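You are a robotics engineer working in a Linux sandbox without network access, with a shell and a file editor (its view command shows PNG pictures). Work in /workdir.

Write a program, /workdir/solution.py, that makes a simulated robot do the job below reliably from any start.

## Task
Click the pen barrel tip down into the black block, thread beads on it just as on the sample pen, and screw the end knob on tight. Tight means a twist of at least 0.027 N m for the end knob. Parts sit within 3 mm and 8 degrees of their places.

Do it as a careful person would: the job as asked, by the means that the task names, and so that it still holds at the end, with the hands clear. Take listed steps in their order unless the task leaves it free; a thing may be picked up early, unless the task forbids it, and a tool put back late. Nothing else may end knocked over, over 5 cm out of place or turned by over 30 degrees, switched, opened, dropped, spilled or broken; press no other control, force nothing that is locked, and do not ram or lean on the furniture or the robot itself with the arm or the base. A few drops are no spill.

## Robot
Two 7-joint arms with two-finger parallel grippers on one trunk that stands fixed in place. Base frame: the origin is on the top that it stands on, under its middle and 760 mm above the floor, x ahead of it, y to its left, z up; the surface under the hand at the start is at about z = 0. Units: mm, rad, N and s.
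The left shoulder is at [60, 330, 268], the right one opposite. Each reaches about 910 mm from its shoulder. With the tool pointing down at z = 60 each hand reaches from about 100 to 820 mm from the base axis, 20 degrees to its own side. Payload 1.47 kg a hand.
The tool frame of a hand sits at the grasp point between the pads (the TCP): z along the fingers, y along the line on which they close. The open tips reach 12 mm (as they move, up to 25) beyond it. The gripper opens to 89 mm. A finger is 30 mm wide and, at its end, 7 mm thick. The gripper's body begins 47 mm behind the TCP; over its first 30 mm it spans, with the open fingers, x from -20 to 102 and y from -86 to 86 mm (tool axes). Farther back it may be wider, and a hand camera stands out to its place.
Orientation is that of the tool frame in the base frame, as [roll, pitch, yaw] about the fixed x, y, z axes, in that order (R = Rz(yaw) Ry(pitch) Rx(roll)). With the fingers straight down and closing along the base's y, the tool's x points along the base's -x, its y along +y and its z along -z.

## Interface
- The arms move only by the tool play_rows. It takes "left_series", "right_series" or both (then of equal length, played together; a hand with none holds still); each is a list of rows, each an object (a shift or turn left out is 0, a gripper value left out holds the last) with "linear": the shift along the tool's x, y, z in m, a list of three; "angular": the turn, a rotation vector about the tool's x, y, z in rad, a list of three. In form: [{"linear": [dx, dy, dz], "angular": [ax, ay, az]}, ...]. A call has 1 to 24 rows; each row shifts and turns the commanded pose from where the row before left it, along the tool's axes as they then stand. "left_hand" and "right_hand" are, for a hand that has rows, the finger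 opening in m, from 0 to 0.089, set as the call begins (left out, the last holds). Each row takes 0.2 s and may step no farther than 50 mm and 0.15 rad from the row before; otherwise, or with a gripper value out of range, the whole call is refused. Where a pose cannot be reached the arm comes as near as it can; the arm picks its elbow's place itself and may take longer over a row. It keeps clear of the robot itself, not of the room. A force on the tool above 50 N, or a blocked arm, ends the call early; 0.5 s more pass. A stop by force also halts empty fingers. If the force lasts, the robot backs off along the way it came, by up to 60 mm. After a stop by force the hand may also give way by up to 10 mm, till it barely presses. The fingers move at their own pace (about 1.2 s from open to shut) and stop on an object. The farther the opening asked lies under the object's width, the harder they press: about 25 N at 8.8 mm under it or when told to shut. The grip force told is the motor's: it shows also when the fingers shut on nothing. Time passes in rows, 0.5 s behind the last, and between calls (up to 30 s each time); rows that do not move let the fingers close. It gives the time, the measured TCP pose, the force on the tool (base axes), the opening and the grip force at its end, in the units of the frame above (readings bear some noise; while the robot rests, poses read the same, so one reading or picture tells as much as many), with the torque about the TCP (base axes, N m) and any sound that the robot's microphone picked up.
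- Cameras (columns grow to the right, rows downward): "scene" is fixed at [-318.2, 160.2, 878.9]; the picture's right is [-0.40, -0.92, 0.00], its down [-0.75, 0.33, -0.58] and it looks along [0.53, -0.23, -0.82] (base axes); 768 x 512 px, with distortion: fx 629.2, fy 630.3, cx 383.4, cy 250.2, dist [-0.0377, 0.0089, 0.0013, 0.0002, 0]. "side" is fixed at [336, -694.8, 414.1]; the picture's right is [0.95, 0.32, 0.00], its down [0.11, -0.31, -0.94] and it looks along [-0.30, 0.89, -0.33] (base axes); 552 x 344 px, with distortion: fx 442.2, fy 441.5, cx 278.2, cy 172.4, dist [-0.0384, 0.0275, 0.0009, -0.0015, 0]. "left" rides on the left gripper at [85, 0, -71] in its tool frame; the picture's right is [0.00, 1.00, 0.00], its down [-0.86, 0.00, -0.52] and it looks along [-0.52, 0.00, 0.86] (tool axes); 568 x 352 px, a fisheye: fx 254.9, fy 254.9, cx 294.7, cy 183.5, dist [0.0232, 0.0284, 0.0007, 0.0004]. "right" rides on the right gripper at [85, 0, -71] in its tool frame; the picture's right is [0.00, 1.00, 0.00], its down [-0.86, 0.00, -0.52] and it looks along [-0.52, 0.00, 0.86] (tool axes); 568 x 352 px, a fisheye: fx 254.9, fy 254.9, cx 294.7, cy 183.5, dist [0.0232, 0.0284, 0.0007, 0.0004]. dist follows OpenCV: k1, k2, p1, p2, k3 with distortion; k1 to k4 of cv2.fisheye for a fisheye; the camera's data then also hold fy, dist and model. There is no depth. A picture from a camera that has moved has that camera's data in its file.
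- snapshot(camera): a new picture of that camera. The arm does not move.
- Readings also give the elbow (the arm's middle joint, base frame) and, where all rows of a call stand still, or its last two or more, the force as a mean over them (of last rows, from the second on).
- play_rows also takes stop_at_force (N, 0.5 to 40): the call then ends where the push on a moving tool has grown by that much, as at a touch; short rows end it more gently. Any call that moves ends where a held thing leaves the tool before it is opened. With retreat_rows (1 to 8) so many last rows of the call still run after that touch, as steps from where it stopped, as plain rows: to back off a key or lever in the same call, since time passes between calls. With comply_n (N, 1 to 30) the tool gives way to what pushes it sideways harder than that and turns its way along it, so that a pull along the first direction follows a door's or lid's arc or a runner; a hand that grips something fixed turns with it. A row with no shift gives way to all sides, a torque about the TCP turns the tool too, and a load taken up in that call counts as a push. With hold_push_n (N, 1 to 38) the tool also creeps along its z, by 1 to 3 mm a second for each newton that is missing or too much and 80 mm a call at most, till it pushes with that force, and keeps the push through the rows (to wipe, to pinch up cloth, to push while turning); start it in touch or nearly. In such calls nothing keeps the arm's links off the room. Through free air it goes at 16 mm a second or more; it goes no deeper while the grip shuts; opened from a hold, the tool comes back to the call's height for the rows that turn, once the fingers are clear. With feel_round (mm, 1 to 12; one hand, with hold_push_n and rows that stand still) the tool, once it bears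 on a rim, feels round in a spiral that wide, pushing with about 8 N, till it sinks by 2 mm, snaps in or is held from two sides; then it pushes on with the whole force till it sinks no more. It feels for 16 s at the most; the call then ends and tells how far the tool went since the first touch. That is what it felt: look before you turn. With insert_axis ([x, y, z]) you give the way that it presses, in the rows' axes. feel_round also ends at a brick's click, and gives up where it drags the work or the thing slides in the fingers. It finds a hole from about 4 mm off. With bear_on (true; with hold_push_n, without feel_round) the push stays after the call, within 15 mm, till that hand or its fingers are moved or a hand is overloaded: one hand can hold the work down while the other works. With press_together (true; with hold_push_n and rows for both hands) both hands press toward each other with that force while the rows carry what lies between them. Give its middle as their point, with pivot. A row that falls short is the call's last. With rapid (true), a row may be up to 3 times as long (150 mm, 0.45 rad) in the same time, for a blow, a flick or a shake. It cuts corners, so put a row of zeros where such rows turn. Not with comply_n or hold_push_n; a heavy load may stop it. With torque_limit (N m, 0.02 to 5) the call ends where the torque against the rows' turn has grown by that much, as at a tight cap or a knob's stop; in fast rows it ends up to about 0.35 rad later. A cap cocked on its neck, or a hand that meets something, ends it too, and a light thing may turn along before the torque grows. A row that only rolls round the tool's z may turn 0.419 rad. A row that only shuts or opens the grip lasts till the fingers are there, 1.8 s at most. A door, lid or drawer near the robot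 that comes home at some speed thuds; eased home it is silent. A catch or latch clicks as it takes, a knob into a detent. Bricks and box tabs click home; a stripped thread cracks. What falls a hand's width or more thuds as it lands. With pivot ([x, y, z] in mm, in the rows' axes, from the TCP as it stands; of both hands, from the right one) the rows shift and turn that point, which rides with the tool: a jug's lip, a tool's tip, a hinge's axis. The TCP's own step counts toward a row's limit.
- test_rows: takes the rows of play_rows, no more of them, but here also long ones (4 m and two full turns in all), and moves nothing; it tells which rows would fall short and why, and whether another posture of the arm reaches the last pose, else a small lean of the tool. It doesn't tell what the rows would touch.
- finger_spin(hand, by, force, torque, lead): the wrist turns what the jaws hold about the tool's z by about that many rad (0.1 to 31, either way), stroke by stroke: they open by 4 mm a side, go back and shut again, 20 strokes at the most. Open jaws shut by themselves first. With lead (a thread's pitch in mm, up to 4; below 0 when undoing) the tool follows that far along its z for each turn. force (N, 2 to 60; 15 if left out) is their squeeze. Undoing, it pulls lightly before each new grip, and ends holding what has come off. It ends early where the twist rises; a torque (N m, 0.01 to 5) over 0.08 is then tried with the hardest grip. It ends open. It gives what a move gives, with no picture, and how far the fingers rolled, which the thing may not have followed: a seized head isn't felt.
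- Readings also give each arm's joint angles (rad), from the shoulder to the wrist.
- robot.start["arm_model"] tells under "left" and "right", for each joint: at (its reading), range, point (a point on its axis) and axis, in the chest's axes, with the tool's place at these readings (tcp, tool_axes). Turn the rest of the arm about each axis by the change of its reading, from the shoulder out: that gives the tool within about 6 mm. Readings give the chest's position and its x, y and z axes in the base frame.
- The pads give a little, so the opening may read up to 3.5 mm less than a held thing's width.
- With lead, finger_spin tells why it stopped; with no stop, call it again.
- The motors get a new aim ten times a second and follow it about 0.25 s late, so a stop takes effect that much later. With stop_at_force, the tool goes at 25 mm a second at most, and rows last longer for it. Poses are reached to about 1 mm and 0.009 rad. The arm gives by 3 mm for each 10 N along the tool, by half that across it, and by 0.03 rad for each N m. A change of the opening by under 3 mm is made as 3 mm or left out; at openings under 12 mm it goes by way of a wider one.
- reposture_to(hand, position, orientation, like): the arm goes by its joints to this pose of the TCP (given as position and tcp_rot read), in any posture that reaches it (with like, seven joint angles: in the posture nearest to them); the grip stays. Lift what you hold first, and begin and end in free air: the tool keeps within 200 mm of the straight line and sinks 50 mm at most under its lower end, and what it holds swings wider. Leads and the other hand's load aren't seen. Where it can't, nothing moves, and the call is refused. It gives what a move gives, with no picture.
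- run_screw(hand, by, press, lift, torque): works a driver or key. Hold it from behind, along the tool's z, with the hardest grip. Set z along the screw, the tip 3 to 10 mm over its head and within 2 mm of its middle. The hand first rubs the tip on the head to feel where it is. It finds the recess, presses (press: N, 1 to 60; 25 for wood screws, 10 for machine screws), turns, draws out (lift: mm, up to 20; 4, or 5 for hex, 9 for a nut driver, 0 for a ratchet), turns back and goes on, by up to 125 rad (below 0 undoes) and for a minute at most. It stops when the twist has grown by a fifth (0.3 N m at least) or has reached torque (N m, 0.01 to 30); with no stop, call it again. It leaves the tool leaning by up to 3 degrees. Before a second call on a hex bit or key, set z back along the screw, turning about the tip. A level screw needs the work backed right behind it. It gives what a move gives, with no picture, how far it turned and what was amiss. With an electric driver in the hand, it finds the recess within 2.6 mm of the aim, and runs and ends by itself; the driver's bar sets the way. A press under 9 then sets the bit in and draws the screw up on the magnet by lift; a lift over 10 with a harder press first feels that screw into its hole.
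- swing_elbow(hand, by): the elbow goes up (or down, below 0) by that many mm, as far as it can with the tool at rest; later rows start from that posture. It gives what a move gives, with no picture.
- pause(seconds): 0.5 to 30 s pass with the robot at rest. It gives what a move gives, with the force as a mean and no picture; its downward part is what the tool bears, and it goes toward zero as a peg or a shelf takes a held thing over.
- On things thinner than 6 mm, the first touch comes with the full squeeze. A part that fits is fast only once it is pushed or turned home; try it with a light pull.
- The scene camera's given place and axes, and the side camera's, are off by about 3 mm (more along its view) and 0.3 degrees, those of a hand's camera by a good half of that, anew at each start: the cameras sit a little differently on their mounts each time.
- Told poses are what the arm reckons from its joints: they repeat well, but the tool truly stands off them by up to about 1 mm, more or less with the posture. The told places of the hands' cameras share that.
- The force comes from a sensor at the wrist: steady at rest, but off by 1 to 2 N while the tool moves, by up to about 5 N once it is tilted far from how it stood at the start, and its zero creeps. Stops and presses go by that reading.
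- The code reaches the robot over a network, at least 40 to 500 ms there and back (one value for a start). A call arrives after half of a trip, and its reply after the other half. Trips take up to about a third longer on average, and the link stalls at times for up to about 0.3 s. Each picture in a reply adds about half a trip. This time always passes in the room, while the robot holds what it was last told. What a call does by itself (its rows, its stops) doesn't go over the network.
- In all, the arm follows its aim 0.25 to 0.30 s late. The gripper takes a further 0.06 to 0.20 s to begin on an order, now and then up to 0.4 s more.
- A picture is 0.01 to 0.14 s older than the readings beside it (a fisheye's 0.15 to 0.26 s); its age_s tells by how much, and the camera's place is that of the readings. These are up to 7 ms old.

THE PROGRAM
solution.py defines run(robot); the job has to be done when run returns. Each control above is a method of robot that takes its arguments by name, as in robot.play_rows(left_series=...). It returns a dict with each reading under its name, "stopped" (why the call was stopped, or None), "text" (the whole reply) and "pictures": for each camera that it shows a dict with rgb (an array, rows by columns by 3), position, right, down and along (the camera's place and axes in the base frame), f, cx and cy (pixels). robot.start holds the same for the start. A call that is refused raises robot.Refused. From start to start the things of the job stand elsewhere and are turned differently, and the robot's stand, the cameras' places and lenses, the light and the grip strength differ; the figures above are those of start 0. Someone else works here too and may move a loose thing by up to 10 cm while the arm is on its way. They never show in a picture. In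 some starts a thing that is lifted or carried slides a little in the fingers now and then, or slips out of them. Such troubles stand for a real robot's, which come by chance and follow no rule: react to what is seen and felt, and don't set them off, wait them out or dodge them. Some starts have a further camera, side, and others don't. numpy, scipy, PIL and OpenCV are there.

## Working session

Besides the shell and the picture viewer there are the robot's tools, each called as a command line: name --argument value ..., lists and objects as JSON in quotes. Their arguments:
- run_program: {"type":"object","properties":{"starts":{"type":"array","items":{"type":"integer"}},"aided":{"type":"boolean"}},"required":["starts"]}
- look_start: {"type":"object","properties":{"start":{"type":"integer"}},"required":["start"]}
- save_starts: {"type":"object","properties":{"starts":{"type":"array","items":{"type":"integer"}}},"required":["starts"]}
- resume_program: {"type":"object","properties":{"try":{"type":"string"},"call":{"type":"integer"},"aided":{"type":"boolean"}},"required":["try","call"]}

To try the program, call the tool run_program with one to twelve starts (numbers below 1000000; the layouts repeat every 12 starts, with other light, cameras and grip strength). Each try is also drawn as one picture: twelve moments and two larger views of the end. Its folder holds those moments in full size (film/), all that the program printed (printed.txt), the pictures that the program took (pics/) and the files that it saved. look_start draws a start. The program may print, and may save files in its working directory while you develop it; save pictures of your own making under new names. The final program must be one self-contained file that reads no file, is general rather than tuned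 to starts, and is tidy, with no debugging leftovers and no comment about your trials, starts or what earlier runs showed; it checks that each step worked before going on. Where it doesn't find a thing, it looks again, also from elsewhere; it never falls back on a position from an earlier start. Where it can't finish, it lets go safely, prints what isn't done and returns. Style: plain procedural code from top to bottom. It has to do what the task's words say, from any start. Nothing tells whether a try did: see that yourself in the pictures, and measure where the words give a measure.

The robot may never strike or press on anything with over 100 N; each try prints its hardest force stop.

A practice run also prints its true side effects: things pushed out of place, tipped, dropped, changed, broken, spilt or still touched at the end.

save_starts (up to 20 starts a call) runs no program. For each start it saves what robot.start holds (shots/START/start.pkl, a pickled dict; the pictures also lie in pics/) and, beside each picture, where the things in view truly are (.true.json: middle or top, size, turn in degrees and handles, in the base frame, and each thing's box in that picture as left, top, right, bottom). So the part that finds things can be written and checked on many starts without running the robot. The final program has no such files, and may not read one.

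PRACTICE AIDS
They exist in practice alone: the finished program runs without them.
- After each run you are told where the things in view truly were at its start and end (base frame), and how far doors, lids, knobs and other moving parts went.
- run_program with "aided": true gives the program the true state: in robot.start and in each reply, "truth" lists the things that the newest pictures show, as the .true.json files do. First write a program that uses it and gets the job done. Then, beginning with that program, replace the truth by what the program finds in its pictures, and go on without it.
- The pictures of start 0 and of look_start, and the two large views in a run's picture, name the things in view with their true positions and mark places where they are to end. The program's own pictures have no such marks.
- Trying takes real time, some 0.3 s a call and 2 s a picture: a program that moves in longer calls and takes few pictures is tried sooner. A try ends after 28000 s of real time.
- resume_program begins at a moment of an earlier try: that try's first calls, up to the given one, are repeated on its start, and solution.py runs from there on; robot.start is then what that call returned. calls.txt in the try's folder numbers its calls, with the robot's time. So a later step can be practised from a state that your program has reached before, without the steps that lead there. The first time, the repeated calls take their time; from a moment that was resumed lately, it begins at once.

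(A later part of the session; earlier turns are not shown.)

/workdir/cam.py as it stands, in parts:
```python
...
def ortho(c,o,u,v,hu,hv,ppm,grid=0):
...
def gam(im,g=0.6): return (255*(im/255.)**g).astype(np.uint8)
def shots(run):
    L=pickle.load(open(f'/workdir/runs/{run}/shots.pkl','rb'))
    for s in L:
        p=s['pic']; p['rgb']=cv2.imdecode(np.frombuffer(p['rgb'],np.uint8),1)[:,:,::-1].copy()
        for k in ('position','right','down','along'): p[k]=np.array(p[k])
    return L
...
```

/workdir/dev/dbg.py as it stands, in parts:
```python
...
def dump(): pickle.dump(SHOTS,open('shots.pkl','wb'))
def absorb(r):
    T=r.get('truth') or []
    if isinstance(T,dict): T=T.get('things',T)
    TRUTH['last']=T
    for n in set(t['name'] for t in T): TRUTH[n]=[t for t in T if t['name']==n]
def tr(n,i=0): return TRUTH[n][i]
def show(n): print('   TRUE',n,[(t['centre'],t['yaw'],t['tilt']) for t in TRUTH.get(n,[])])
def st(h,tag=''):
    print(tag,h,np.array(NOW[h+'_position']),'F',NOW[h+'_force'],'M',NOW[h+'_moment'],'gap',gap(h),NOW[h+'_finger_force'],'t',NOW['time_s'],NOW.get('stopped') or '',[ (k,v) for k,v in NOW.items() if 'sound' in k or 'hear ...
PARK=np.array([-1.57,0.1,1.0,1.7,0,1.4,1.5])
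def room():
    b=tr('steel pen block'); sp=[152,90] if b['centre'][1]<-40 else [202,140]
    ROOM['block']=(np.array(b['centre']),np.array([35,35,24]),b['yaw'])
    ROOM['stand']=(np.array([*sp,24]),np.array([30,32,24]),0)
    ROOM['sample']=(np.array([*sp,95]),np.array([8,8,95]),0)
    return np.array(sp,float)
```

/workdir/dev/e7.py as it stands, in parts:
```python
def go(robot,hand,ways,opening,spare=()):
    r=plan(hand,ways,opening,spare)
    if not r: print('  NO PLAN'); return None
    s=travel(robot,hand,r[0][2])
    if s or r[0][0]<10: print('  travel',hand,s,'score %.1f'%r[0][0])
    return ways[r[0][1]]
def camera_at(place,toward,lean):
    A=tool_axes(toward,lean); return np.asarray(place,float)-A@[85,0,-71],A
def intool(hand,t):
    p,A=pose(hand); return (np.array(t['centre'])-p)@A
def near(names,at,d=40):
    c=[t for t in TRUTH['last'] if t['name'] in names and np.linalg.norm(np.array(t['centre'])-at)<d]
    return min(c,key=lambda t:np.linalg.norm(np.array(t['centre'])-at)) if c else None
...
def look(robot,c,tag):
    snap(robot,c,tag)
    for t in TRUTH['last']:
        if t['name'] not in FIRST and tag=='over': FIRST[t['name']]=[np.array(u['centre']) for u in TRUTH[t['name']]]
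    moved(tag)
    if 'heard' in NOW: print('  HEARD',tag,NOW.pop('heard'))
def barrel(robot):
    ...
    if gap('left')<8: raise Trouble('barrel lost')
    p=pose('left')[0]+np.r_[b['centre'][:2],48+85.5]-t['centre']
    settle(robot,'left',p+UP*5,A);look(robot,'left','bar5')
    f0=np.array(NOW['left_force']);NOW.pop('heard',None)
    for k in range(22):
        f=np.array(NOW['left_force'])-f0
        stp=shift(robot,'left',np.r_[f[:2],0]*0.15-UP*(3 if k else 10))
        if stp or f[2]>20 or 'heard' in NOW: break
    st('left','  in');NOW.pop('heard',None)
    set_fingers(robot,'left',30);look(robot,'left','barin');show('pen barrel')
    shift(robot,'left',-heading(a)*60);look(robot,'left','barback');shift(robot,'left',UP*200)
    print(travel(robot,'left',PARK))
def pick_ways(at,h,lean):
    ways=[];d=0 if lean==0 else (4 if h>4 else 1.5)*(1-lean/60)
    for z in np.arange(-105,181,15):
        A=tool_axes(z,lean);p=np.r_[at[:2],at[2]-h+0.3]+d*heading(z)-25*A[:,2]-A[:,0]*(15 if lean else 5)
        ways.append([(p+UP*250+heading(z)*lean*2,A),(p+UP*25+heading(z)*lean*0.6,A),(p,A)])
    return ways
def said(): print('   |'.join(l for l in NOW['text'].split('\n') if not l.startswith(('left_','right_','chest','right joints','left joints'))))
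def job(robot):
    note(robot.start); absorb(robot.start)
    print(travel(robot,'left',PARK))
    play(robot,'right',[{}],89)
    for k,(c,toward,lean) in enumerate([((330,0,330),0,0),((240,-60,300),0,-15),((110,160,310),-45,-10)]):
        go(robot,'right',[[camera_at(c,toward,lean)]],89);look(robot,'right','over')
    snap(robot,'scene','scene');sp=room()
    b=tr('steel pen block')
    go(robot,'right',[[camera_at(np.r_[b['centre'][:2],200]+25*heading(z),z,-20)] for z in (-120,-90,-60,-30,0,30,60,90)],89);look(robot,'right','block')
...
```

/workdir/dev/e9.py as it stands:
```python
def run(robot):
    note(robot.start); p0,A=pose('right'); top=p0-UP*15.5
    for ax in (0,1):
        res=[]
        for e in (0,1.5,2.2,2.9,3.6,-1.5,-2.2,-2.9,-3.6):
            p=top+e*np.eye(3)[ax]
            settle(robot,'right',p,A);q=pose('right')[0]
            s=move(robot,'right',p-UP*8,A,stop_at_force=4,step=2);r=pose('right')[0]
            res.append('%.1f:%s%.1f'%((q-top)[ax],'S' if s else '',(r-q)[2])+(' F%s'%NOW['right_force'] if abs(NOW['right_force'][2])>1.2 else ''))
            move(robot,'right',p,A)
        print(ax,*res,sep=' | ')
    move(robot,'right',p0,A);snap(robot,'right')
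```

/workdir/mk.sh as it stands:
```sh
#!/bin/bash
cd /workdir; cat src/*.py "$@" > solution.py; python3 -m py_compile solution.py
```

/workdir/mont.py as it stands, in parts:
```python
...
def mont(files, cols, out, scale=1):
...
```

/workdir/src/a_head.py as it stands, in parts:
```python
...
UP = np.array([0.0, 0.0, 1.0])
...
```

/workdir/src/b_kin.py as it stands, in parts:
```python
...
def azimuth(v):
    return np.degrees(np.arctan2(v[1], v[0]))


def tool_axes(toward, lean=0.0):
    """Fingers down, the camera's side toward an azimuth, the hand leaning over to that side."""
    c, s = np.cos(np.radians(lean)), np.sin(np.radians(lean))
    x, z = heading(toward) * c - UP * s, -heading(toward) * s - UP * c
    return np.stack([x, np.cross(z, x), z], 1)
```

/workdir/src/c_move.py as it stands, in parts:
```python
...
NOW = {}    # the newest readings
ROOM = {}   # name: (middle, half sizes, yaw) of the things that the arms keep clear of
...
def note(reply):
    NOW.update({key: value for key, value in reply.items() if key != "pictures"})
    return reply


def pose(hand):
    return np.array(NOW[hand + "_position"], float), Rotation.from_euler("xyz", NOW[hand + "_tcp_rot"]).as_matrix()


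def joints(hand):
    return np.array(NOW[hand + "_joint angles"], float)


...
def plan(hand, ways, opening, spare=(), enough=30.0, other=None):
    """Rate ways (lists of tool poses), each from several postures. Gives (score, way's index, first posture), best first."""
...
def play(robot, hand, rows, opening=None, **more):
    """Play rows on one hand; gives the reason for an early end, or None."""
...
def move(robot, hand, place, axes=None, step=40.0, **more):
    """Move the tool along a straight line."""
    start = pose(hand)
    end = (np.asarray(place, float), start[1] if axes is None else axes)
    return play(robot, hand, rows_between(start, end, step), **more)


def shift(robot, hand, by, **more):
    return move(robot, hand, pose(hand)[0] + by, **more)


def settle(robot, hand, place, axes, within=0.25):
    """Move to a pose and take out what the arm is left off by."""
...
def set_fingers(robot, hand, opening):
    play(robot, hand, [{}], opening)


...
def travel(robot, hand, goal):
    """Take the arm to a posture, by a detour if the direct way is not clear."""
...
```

View /workdir/v/m1.png

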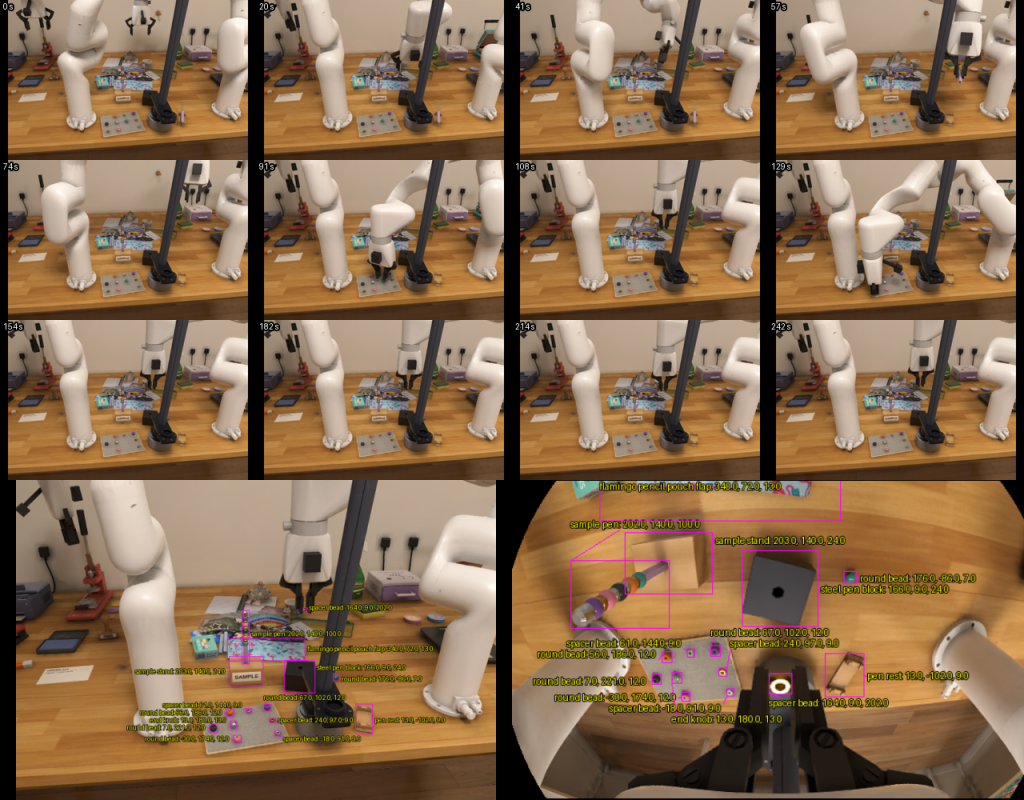

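```bash
cd /workdir && python3 - <<'E'
import cv2,glob; from mont import mont
F=sorted(glob.glob('runs/020_start7/film/*.png')); im=cv2.imread(F[0]); print(im.shape)
h,w=im.shape[:2]
mont([cv2.resize(cv2.imread(f)[int(h*.3):int(h*.9),int(w*.35):int(w*.8)],None,fx=1,fy=1) for f in F[3:9]],3,'v/m1.png')
E
ls runs/020_start7/pics | head -30
```

```text
(400, 640, 3)
149_right.json
149_right.png
267_right.json
267_right.png
```

View /workdir/v/m1.png

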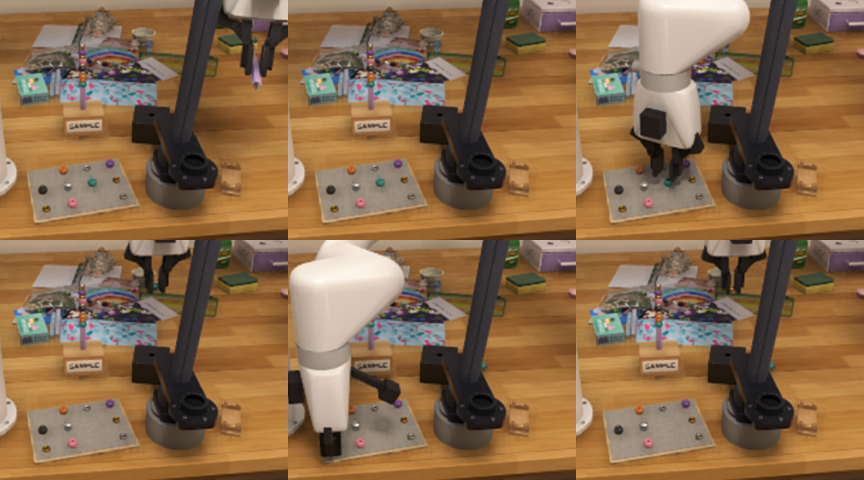

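```bash
cd /workdir && python3 - <<'E'
s=open('dev/e7.py').read()
a=s.index("def job(robot):")
head=s[:a].replace("    st('left','  in');NOW.pop('heard',None)\n","    st('left','  in');NOW.pop('heard',None)\n    s=shift(robot,'left',-UP*6,stop_at_force=12);st('left','  home');show('pen barrel')\n")
body='''
def capture(robot,top,A,offs,depth):
    for ax in (0,1):
        res=[]
        for e in offs:
            p=top+e*np.eye(3)[ax]
            settle(robot,'right',p,A);q=pose('right')[0]
            s=move(robot,'right',p-UP*depth,A,stop_at_force=4,step=2);r=pose('right')[0]
            res.append('%.1f:%s%.1f'%((q-top)[ax],'S' if s else '',(r-q)[2])+(' F%s'%NOW['right_force'] if abs(NOW['right_force'][2])>1.2 else ''))
            move(robot,'right',p,A)
        print(ax,*res,sep=' | ')
def job(robot):
    note(robot.start); absorb(robot.start)
    travel(robot,'left',PARK);go(robot,'right',[[camera_at((330,0,330),0,0)]],89);look(robot,'right','over');room();T=SHOTS[0]['truth']
    travel(robot,'right',PARK)
    barrel(robot); t=tr('pen barrel');pen=np.r_[t['centre'][:2],180.5];ROOM['pen']=(np.r_[pen[:2],90],np.array([8,8,91]),0)
    play(robot,'right',[{}],0);A=tool_axes(0,0);p=pen+UP*31
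    go(robot,'right',[[(p+UP*60,A),(p,A)]],14,spare=('pen',));settle(robot,'right',p,A);q=pose('right')[0];move(robot,'right',p-UP*12,A,stop_at_force=2,step=1);st('right','rod touch')
    shift(robot,'right',UP*40)
    play(robot,'right',[{}],23)
    B9=[t for t in T if t['name'] in('round bead','spacer bead')]+[t for t in T if t['name']=='end knob']
    for i in (0,5,9):
        x=B9[i];h={0:5.7,5:3.,9:6.5}[i];at=np.r_[x['centre'][:2],6+h]
        ways=pick_ways(at,h,0)
        if i==9: ways=[[(p+A[:,0]*5+UP*3,A) for p,A in w] for w in ways]
        (p1,A),(p2,_),(p,_)=go(robot,'right',ways,22)
        move(robot,'right',p2);settle(robot,'right',p+UP*3,A)
        if i<9: move(robot,'right',p-UP*3,A,stop_at_force=2);shift(robot,'right',UP*0.5)
        else: settle(robot,'right',p,A)
        set_fingers(robot,'right',0);held=(at-pose('right')[0])@pose('right')[1];move(robot,'right',p1)
        A=tool_axes(0,0);p=pen+UP*(h+2.5)-A@held
        go(robot,'right',[[(p+UP*60,A),(p-UP*20,A)]],14,spare=('pen',));settle(robot,'right',p+UP*14,A);look(robot,'right','rod%d'%i)
        print(x['name'],held,p)
        if i<9:
            capture(robot,p,A,(0,1.5,2.2,2.9,3.6,-1.5,-2.2,-2.9,-3.6),7)
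            look(robot,'right','rod%d'%i);print(intool('right',near([x['name']],pose('right')[0]-UP*20)),near([x['name']],pose('right')[0]-UP*20)['tilt']);show('pen barrel')
            settle(robot,'right',p,A);move(robot,'right',p-UP*16,A);set_fingers(robot,'right',23);shift(robot,'right',UP*80)
    capture(robot,p,A,(4,3,2,-4,-3,-2),7)
    settle(robot,'right',p,A);move(robot,'right',p-UP*7,A,stop_at_force=4,step=2);st('right','down');look(robot,'right','onk');show('end knob')
    r=note(robot.finger_spin(hand='right',by=31,lead=0.5,torque=0.035,force=15));print(r['text'],[k for k in r if not k.startswith(('left','right','chest'))]);look(robot,'right','spun');show('end knob')
    set_fingers(robot,'right',0);st('right')
    for k in range(14):
        play(robot,'right',[{'angular':[0,0,0.06]}]);r=note(robot.pause(seconds=1));look(robot,'right','turn')
        print(k,'%.1f'%azimuth(pose('right')[1][:,0]),NOW['right_moment'],tr('end knob')['yaw'],tr('pen barrel')['yaw'],tr('end knob')['centre'][2],tr('steel pen block')['yaw'])
    set_fingers(robot,'right',23);shift(robot,'right',UP*80)
import sys
def run(robot):
    sys.stdout=open('log.txt','w')
    try: job(robot)
    except Trouble as e: print('TROUBLE',e)
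    finally: dump();sys.stdout.flush()
'''
open('dev/e9.py','w').write(head+body)
E
./mk.sh dev/dbg.py dev/e9.py
```

```text
(no output)
```

run_program --starts '[4]' --aided true

```text
start 4: the program ran to its end; ended at 752 s after 460 calls; force stops 0; side effects: none; picture: runs/021_start4/film.png
truly, at the start (base frame, mm): steel pen block middle [159.0, -9.0, 24.0], turned -110.0 degrees; round bead middle [59.0, 150.0, 12.0], turned -72.0 degrees; spacer bead middle [-9.0, 216.0, 9.0], turned -72.0 degrees; round bead middle [86.0, 203.0, 12.0], turned -72.0 degrees; spacer bead middle [31.0, 96.0, 9.0], turned -72.0 degrees; round bead middle [32.0, 230.0, 12.0], turned -72.0 degrees; spacer bead middle [100.0, 163.0, 9.0], turned -72.0 degrees; round bead middle [5.0, 176.0, 12.0], turned -72.0 degrees; spacer bead middle [72.0, 110.0, 9.0], turned -72.0 degrees; round bead middle [113.0, 124.0, 12.0], turned -72.0 degrees; pen barrel middle [90.0, -124.0, 20.0], turned 148.0 degrees; end knob middle [45.0, 190.0, 13.0], turned -72.0 degrees; sample pen middle [202.0, 140.0, 100.0], turned -90.0 degrees; flamingo pencil pouch flap middle [340.0, 72.0, 13.0], turned to -0.0 degrees (shut 0.0, open 40.0); gem painting kit middle [417.0, 11.0, 10.0], turned -90.0 degrees; beaded pen middle [481.0, 70.0, 13.0], turned -108.0 degrees
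truly, at the end (base frame, mm): steel pen block middle [159.0, -9.0, 24.0], turned -110.0 degrees; round bead middle [160.0, -9.0, 104.0], turned 22.0 degrees; spacer bead middle [-9.0, 216.0, 9.0], turned -72.0 degrees; round bead middle [86.0, 203.0, 12.0], turned -72.0 degrees; spacer bead middle [31.0, 96.0, 9.0], turned -72.0 degrees; round bead middle [32.0, 230.0, 12.0], turned -72.0 degrees; spacer bead middle [160.0, -9.0, 113.0], turned 107.0 degrees; round bead middle [5.0, 176.0, 12.0], turned -72.0 degrees; spacer bead middle [72.0, 110.0, 9.0], turned -72.0 degrees; round bead middle [113.0, 124.0, 12.0], turned -72.0 degrees; pen barrel middle [160.0, -9.0, 96.0], turned -173.0 degrees; end knob middle [161.0, -9.0, 186.0], turned 105.0 degrees; sample pen middle [202.0, 140.0, 100.0], turned -90.0 degrees; rubber stamp middle [480.0, 550.0, 39.0], turned -80.0 degrees; sample stand middle [203.0, 140.0, 24.0], turned -90.0 degrees; pen rest middle [62.0, -107.0, 9.0], turned -122.0 degrees
truly, parts that move: flamingo pencil pouch flap turns from 0 (shut) to 40 (open) degrees: -0 at the start, -0 to -0 on the way, -0 at the end; badge press lever turns from -80 (shut) to 6 (open) degrees: -80 at the start, -80 to -80 on the way, -80 at the end; flamingo pencil pouch zip slider slides from 0 (shut) to 209 (open) mm: 0 at the start, 0 to 0 on the way, 0 at the end; mesh zip pouch zip slider slides from 0 (shut) to 181 (open) mm: 0 at the start, 0 to 0 on the way, 0 at the end; mesh zip pouch flap turns from 0 (shut) to 40 (open) degrees: -0 at the start, -0 to -0 on the way, -0 at the end
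```

```bash
cd /workdir && cut -c1-330 runs/021_start4/log.txt | grep -v "^left_\|^chest\|joint\|elbow"
```

```text
barrel grip None 12.8 [24.24 -0.84 11.39]
  up None 12.8 [23.59  0.18 11.87] 90
  over 12.8 [24.55 -0.28 11.51] 0
  in left [175.6  -6.1  75.1] F [0.6, 0.9, 11.3] M [0.04, 0.1, -0.02] gap 12.8 20.0 t 77.5  [('heard', 'snap')]
  home left [175.3  -6.5  74.2] F [-1.1, -1.5, -1.9] M [-0.04, -0.02, -0.04] gap 12.8 20.4 t 79.1 stopped in row 1 (left hand): the force on the tool changed by as much as was asked; the commanded pose now lies on the row's line, as far along as the tool got []
   TRUE pen barrel [([159.0, -9.0, 138.0], -170.0, 0)]
   TRUE pen barrel [([158.0, -9.0, 96.0], -170.0, 1)]
None
rod touch right [158.1  -8.1 205. ] F [0.3, -0.2, 0.5] M [-0.01, 0.02, 0.0] gap 0.0 16.0 t 112.6 stopped in row 10 (right hand): the force on the tool changed by as much as was asked; the commanded pose now lies on the row's line, as far along as the tool got []
round bead [ 4.9   0.31 20.4 ] [153.1   -8.69 209.1 ]
0 | -0.3:-6.7 | 2.2:-6.1 | 2.4:-7.1 | 3.5:-6.8 | 3.9:-7.9 | -1.9:S-3.1 | -1.3:S-3.9 | -2.8:-6.2 | -3.4:-5.9
1 | 0.1:S-3.5 | 1.1:S-4.4 | 3.0:S-3.4 | 2.4:S-2.8 | 3.6:S-3.5 | -1.7:S-3.5 | -2.8:S-3.0 | -3.0:S-3.7 | -3.8:S-3.4
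[ 5.14 -0.52 18.79] 1
   TRUE pen barrel [([160.0, -8.0, 95.0], -170.0, 1)]
spacer bead [ 6.03 -0.43 23.22] [151.97  -9.43 209.22]
0 | 0.4:S-4.0 | 1.1:S-2.6 | 2.2:S-2.8 | 2.8:S-4.0 | 3.9:S-2.8 | -1.4:S-2.9 | -2.4:S-3.8 | -2.7:S-2.7 | -3.4:S-2.6
1 | 0.2:S-2.7 | 1.5:-7.7 | 2.4:-7.1 | 2.8:-8.0 | 2.9:S-5.1 | -1.4:S-3.4 | -2.4:S-2.9 | -2.7:S-3.4 | -3.2:S-3.2
[ 6.35  0.43 22.11] 0
   TRUE pen barrel [([159.0, -8.0, 95.0], -171.0, 1)]
end knob [ 0.1   0.53 22.  ] [157.9   -8.47 211.5 ]
0 | 4.2:S-4.1 | 3.0:S-3.3 | 2.1:S-3.2 | -3.4:S-3.1 | -2.5:S-3.7 | -1.9:S-3.2
1 | 4.4:S-4.0 | 3.4:S-4.0 | 1.5:S-2.6 | -4.9:S-2.5 | -3.2:S-2.1 | -1.9:S-3.5
down right [158.1  -7.8 208.2] F [0.4, 0.0, 0.0] M [0.02, 0.04, 0.01] gap 12.8 19.9 t 625.4 stopped in row 4 (right hand): the force on the tool changed by as much as was asked; the commanded pose now lies on the row's line, as far along as the tool got []
   TRUE end knob [([158.0, -8.0, 188.0], 31.0, 1)]
time_s: 686.3
right_position: [157.5, -8.7, 204.3]
right_tcp_rot: [-3.142, -0.01, -1.236]
right_force: [0.2, 0.1, -0.5]
right_mean force: [0.15, 0.02, -0.78]
right_moment: [0.0, 0.03, 0.02]
right_finger_gap: 20.8
right_finger_force: 0.0
fingers rolled: 16.93
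strokes: 6 ['stopped', 'text', 'time_s', 'fingers rolled', 'strokes', 'truth', 'pictures']
   TRUE end knob [([158.0, -8.0, 186.0], 138.0, 1)]
 right [157.5  -8.7 204.3] F [0.1, 0.0, -0.4] M [0.0, 0.03, 0.02] gap 12.8 19.6 t 688.8  []
0 -73.8 [0.01, 0.02, 0.01] 135.0 -173.0 186.0 -110.0
1 -77.6 [0.02, 0.01, 0.01] 131.0 -173.0 186.0 -110.0
2 -80.8 [0.02, -0.01, 0.01] 128.0 -173.0 186.0 -110.0
3 -84.1 [0.0, 0.01, 0.01] 125.0 -173.0 186.0 -110.0
4 -87.9 [-0.01, 0.0, 0.01] 121.0 -173.0 186.0 -110.0
5 -91.2 [0.02, 0.02, 0.02] 118.0 -173.0 186.0 -110.0
6 -94.7 [-0.01, -0.01, 0.01] 114.0 -173.0 186.0 -110.0
7 -98.0 [0.0, 0.03, 0.02] 111.0 -174.0 186.0 -110.0
8 -100.9 [0.01, 0.05, 0.02] 108.0 -174.0 186.0 -110.0
9 -100.9 [0.0, 0.03, 0.02] 108.0 -174.0 186.0 -110.0
10 -101.4 [0.01, 0.07, 0.02] 107.0 -174.0 186.0 -110.0
11 -102.1 [0.05, 0.04, 0.02] 106.0 -173.0 186.0 -110.0
12 -102.7 [0.04, 0.1, 0.02] 106.0 -173.0 186.0 -110.0
13 -103.2 [0.03, 0.08, 0.03] 105.0 -173.0 186.0 -110.0
```

```bash
cd /workdir && cat > dev/e10.py <<'E'
import sys
def run(robot):
    sys.stdout=open('log.txt','w')
    note(robot.start); travel(robot,'left',PARK)
    A=tool_axes(0,0);p=np.array([160.,0,240]);r=plan('right',[[(p+UP*40,A),(p,A)]],14);travel(robot,'right',r[0][2]);move(robot,'right',p,A,opening=15)
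    p0=pose('right')[0];cum=np.zeros(3);q0=joints('right');print(p0-p,q0)
    def step(d,n=1,tail=0,**k):
        d=np.array(d,float);play(robot,'right',[{'linear':(d@A/1000/n).tolist()}]*n+[{}]*tail,**k);cum[:]+=d
        return '(%.1f %.1f %.1f)'%tuple(pose('right')[0]-p0-cum)
    print('zero',*[step([0,0,0]) for _ in range(4)])
    for ax in range(3):
        e=np.eye(3)[ax]
        print('+',ax,*[step(0.3*e) for _ in range(9)]);print('-',ax,*[step(-0.3*e) for _ in range(9)])
    print('updown',*[step([0,0,5*s]) for s in (-1,1)*4])
    print('updown slow',*[step([0,0,5*s],5) for s in (-1,1)*4])
    print('updown tail',*[step([0,0,5*s],1,5) for s in (-1,1)*4])
    print('down1',*[step([0,0,-1]) for s in range(10)])
    print('up10',step([0,0,10]));print('down2 force',*[step([0,0,-2],stop_at_force=4) for s in range(6)])
    sys.stdout.flush()
E
./mk.sh dev/dbg.py dev/e10.py
```

```text
(no output)
```

run_program --starts '[4]' --aided true

```text
start 4: the program ran to its end; ended at 156 s after 104 calls; force stops 0; side effects: none; picture: runs/022_start4/film.png
truly, at the start (base frame, mm): steel pen block middle [159.0, -9.0, 24.0], turned -110.0 degrees; round bead middle [59.0, 150.0, 12.0], turned -72.0 degrees; spacer bead middle [-9.0, 216.0, 9.0], turned -72.0 degrees; round bead middle [86.0, 203.0, 12.0], turned -72.0 degrees; spacer bead middle [31.0, 96.0, 9.0], turned -72.0 degrees; round bead middle [32.0, 230.0, 12.0], turned -72.0 degrees; spacer bead middle [100.0, 163.0, 9.0], turned -72.0 degrees; round bead middle [5.0, 176.0, 12.0], turned -72.0 degrees; spacer bead middle [72.0, 110.0, 9.0], turned -72.0 degrees; round bead middle [113.0, 124.0, 12.0], turned -72.0 degrees; pen barrel middle [90.0, -124.0, 20.0], turned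 148.0 degrees; end knob middle [45.0, 190.0, 13.0], turned -72.0 degrees; sample pen middle [202.0, 140.0, 100.0], turned -90.0 degrees; flamingo pencil pouch flap middle [340.0, 72.0, 13.0], turned to -0.0 degrees (shut 0.0, open 40.0); gem painting kit middle [417.0, 11.0, 10.0], turned -90.0 degrees; beaded pen middle [481.0, 70.0, 13.0], turned -108.0 degrees
truly, at the end (base frame, mm): steel pen block middle [159.0, -9.0, 24.0], turned -110.0 degrees; round bead middle [59.0, 150.0, 12.0], turned -72.0 degrees; spacer bead middle [-9.0, 216.0, 9.0], turned -72.0 degrees; round bead middle [86.0, 203.0, 12.0], turned -72.0 degrees; spacer bead middle [31.0, 96.0, 9.0], turned -72.0 degrees; round bead middle [32.0, 230.0, 12.0], turned -72.0 degrees; spacer bead middle [100.0, 163.0, 9.0], turned -72.0 degrees; round bead middle [5.0, 176.0, 12.0], turned -72.0 degrees; spacer bead middle [72.0, 110.0, 9.0], turned -72.0 degrees; round bead middle [113.0, 124.0, 12.0], turned -72.0 degrees; pen barrel middle [90.0, -124.0, 20.0], turned 148.0 degrees; end knob middle [45.0, 190.0, 13.0], turned -72.0 degrees; sample pen middle [202.0, 140.0, 100.0], turned -90.0 degrees; sample stand middle [203.0, 140.0, 24.0], turned -90.0 degrees; pen rest middle [62.0, -107.0, 9.0], turned -122.0 degrees; flamingo pencil pouch flap middle [340.0, 72.0, 13.0], turned to -0.0 degrees (shut 0.0, open 40.0)
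truly, parts that move: flamingo pencil pouch flap turns from 0 (shut) to 40 (open) degrees: -0 at the start, -0 to -0 on the way, -0 at the end
```

```bash
cd /workdir && cat runs/022_start4/log.txt
```

```text
[-0.6 -1.1  0. ] [-0.92  0.65  2.36  2.4  -0.47  1.26  1.7 ]
zero (0.0 0.1 0.0) (0.0 0.1 0.0) (0.0 0.1 0.0) (0.0 0.1 0.0)
+ 0 (-0.3 0.1 0.0) (0.4 1.2 0.0) (0.1 1.1 0.0) (-0.2 1.1 0.0) (0.7 0.7 0.0) (0.3 0.7 0.1) (-0.0 0.7 0.1) (-0.3 0.7 0.1) (0.4 0.5 -0.1)
- 0 (0.6 0.5 -0.2) (-0.3 0.8 -0.2) (0.2 0.8 -0.2) (0.5 0.8 -0.2) (-0.0 1.1 -0.1) (0.4 1.1 -0.2) (0.7 1.1 -0.2) (1.0 1.1 -0.2) (-0.2 1.2 -0.3)
+ 1 (-0.1 0.9 -0.3) (-0.1 0.6 -0.3) (-0.1 0.3 -0.3) (0.3 0.8 -0.2) (0.3 0.4 -0.2) (0.3 0.1 -0.2) (0.5 0.9 -0.1) (0.5 0.6 -0.1) (0.5 0.3 -0.1)
- 1 (0.5 0.6 -0.1) (0.5 0.9 -0.1) (0.1 0.1 -0.2) (0.2 0.5 -0.2) (0.2 0.8 -0.2) (0.1 1.1 -0.2) (0.2 0.4 -0.3) (0.2 0.8 -0.3) (0.2 1.1 -0.3)
+ 2 (0.2 1.1 -0.6) (0.2 1.0 0.2) (0.2 1.0 -0.2) (0.2 1.0 -0.4) (0.2 1.3 0.3) (0.2 1.3 0.0) (0.2 1.3 -0.3) (0.2 1.3 -0.6) (0.1 1.1 -0.0)
- 2 (0.1 1.0 0.2) (0.1 1.2 -0.6) (0.1 1.2 -0.2) (0.1 1.2 0.1) (0.1 1.2 0.4) (0.1 1.1 -0.6) (0.1 1.2 -0.2) (0.1 1.2 0.1) (0.1 1.0 -0.5)
updown (-0.1 0.4 0.3) (-0.1 0.3 -0.8) (0.0 0.5 -0.1) (-0.1 -0.1 -0.1) (-0.1 0.5 -0.4) (-0.1 0.4 -0.5) (-0.1 0.8 -0.7) (0.0 0.4 0.3)
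updown slow (-0.1 0.9 0.0) (0.0 0.5 -0.1) (0.1 0.8 -0.3) (-0.1 0.6 -0.7) (0.1 0.7 -0.6) (-0.2 0.5 0.4) (-0.1 0.5 -0.4) (0.7 0.3 -0.4)
updown tail (0.5 0.6 -0.2) (0.6 0.4 -0.4) (0.6 0.7 -0.1) (0.4 0.6 -0.4) (0.5 0.7 -0.5) (0.5 0.2 -0.2) (0.6 0.4 -0.2) (0.6 0.4 -0.2)
down1 (0.3 0.2 -0.4) (0.7 0.2 -0.1) (0.3 0.2 -0.3) (0.5 0.2 -0.4) (0.7 0.2 -0.5) (0.5 0.3 -0.6) (0.6 0.2 -0.4) (0.5 0.2 -0.6) (0.5 0.1 -0.7) (0.5 0.2 -0.7)
up10 (0.1 0.0 -0.5)
down2 force (0.3 0.2 0.3) (0.2 0.3 -0.2) (0.2 0.4 0.0) (0.4 0.5 0.0) (0.4 0.5 -0.1) (0.3 0.7 -0.3)
```

```bash
cd /workdir && cat >> cam.py <<'E'
RUNS=['010_start1']+['019_start%d'%s for s in (2,3,4,5,7,8)]
def things(s,n): return [t for t in s['truth'] if t['name'] in n]
E
python3 - <<'E'
from cam import *; from mont import mont
ims=[];ims2=[]
for r in RUNS[:7]:
    L=shots(r); T=things(L[0],['round bead','spacer bead']); c=np.mean([t['centre'] for t in T],0)
    for tag in ('high0','near0'):
        s=[s for s in L if s['tag']==tag][0]
        (ims if tag=='high0' else ims2).append(gam(ortho(s['pic'],[c[0],c[1],12],[0,-1,0],[-1,0,0],100,80,1.9),0.9))
mont(ims[:4]+ims2[:4]+ims[4:]+[ims[0]*0]+ims2[4:],4,'v/m1.png')
E
```

```text
(no output)
```

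View /workdir/v/m1.png

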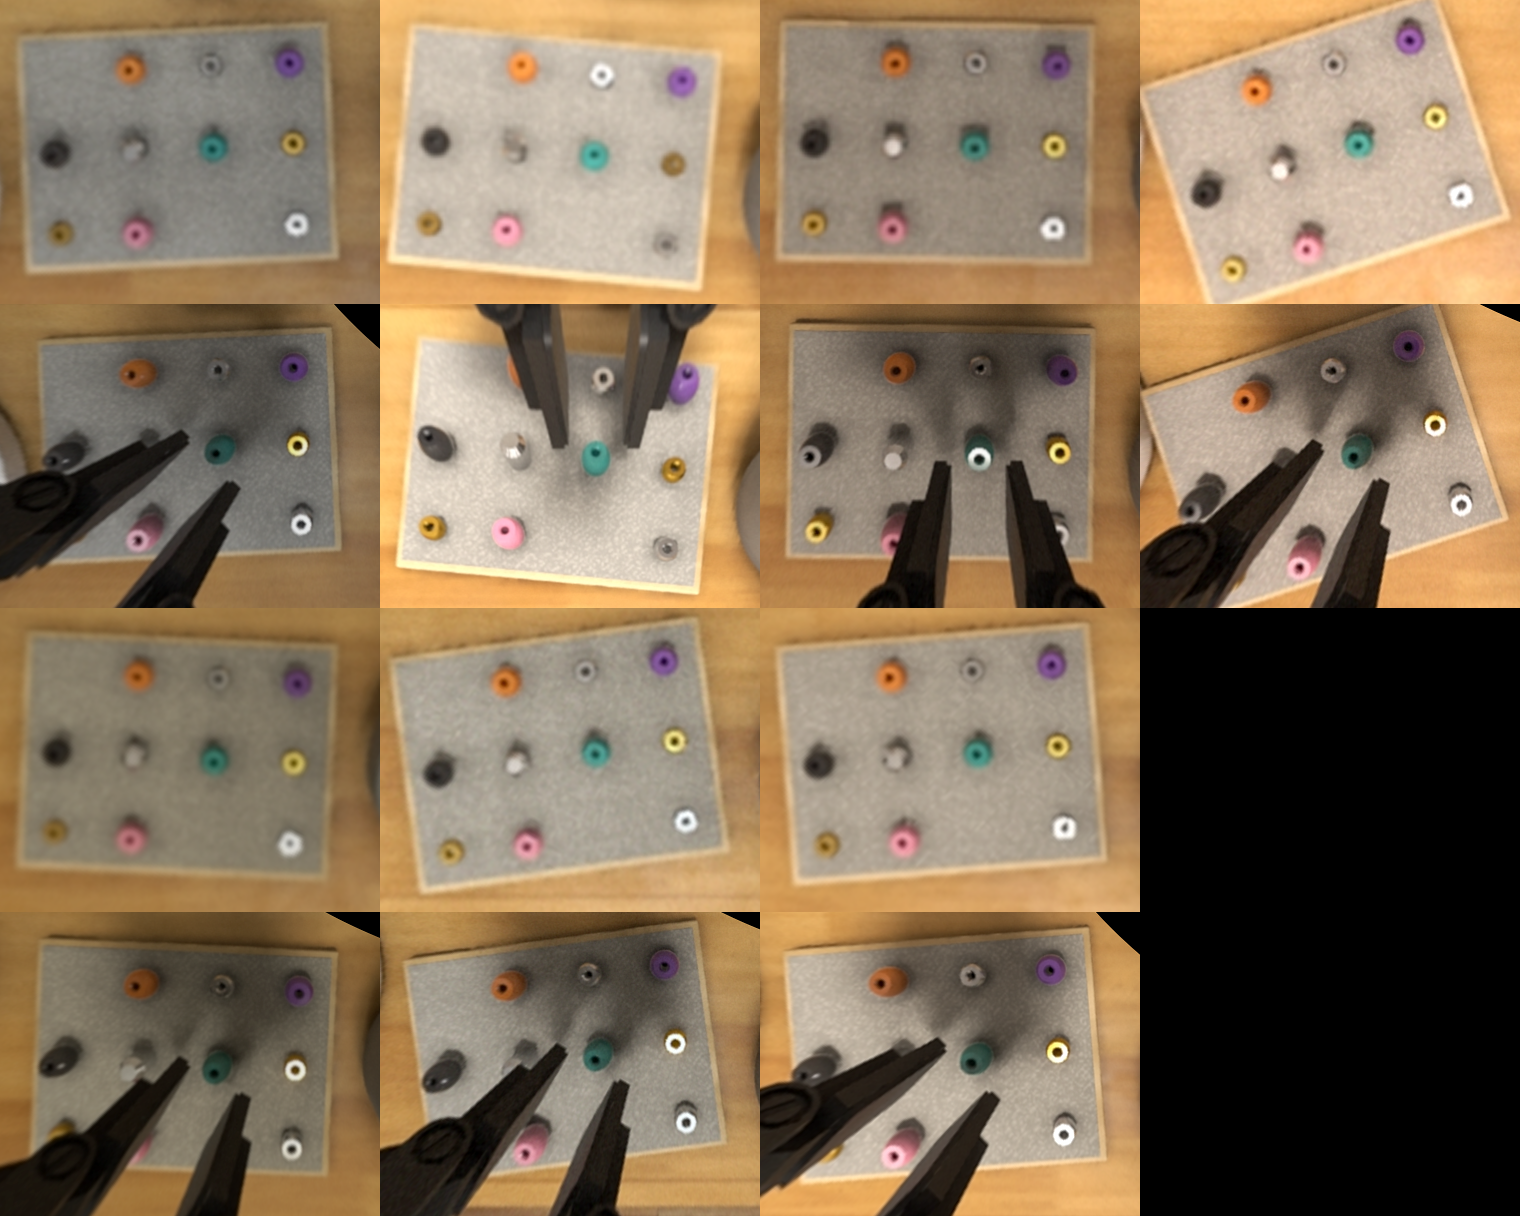

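```bash
cd /workdir && python3 - <<'E'
from cam import *; from mont import mont
ims=[]
for r in (RUNS[0],RUNS[1],RUNS[4],RUNS[6]):
    L=shots(r)
    for tag in ('over','block','sample'):
        s=[s for s in L if s['tag']==tag][0]; ims.append(s['pic']['rgb'][:,:,::-1])
mont(ims,3,'v/m1.png',0.95)
E
```

```text
(no output)
```

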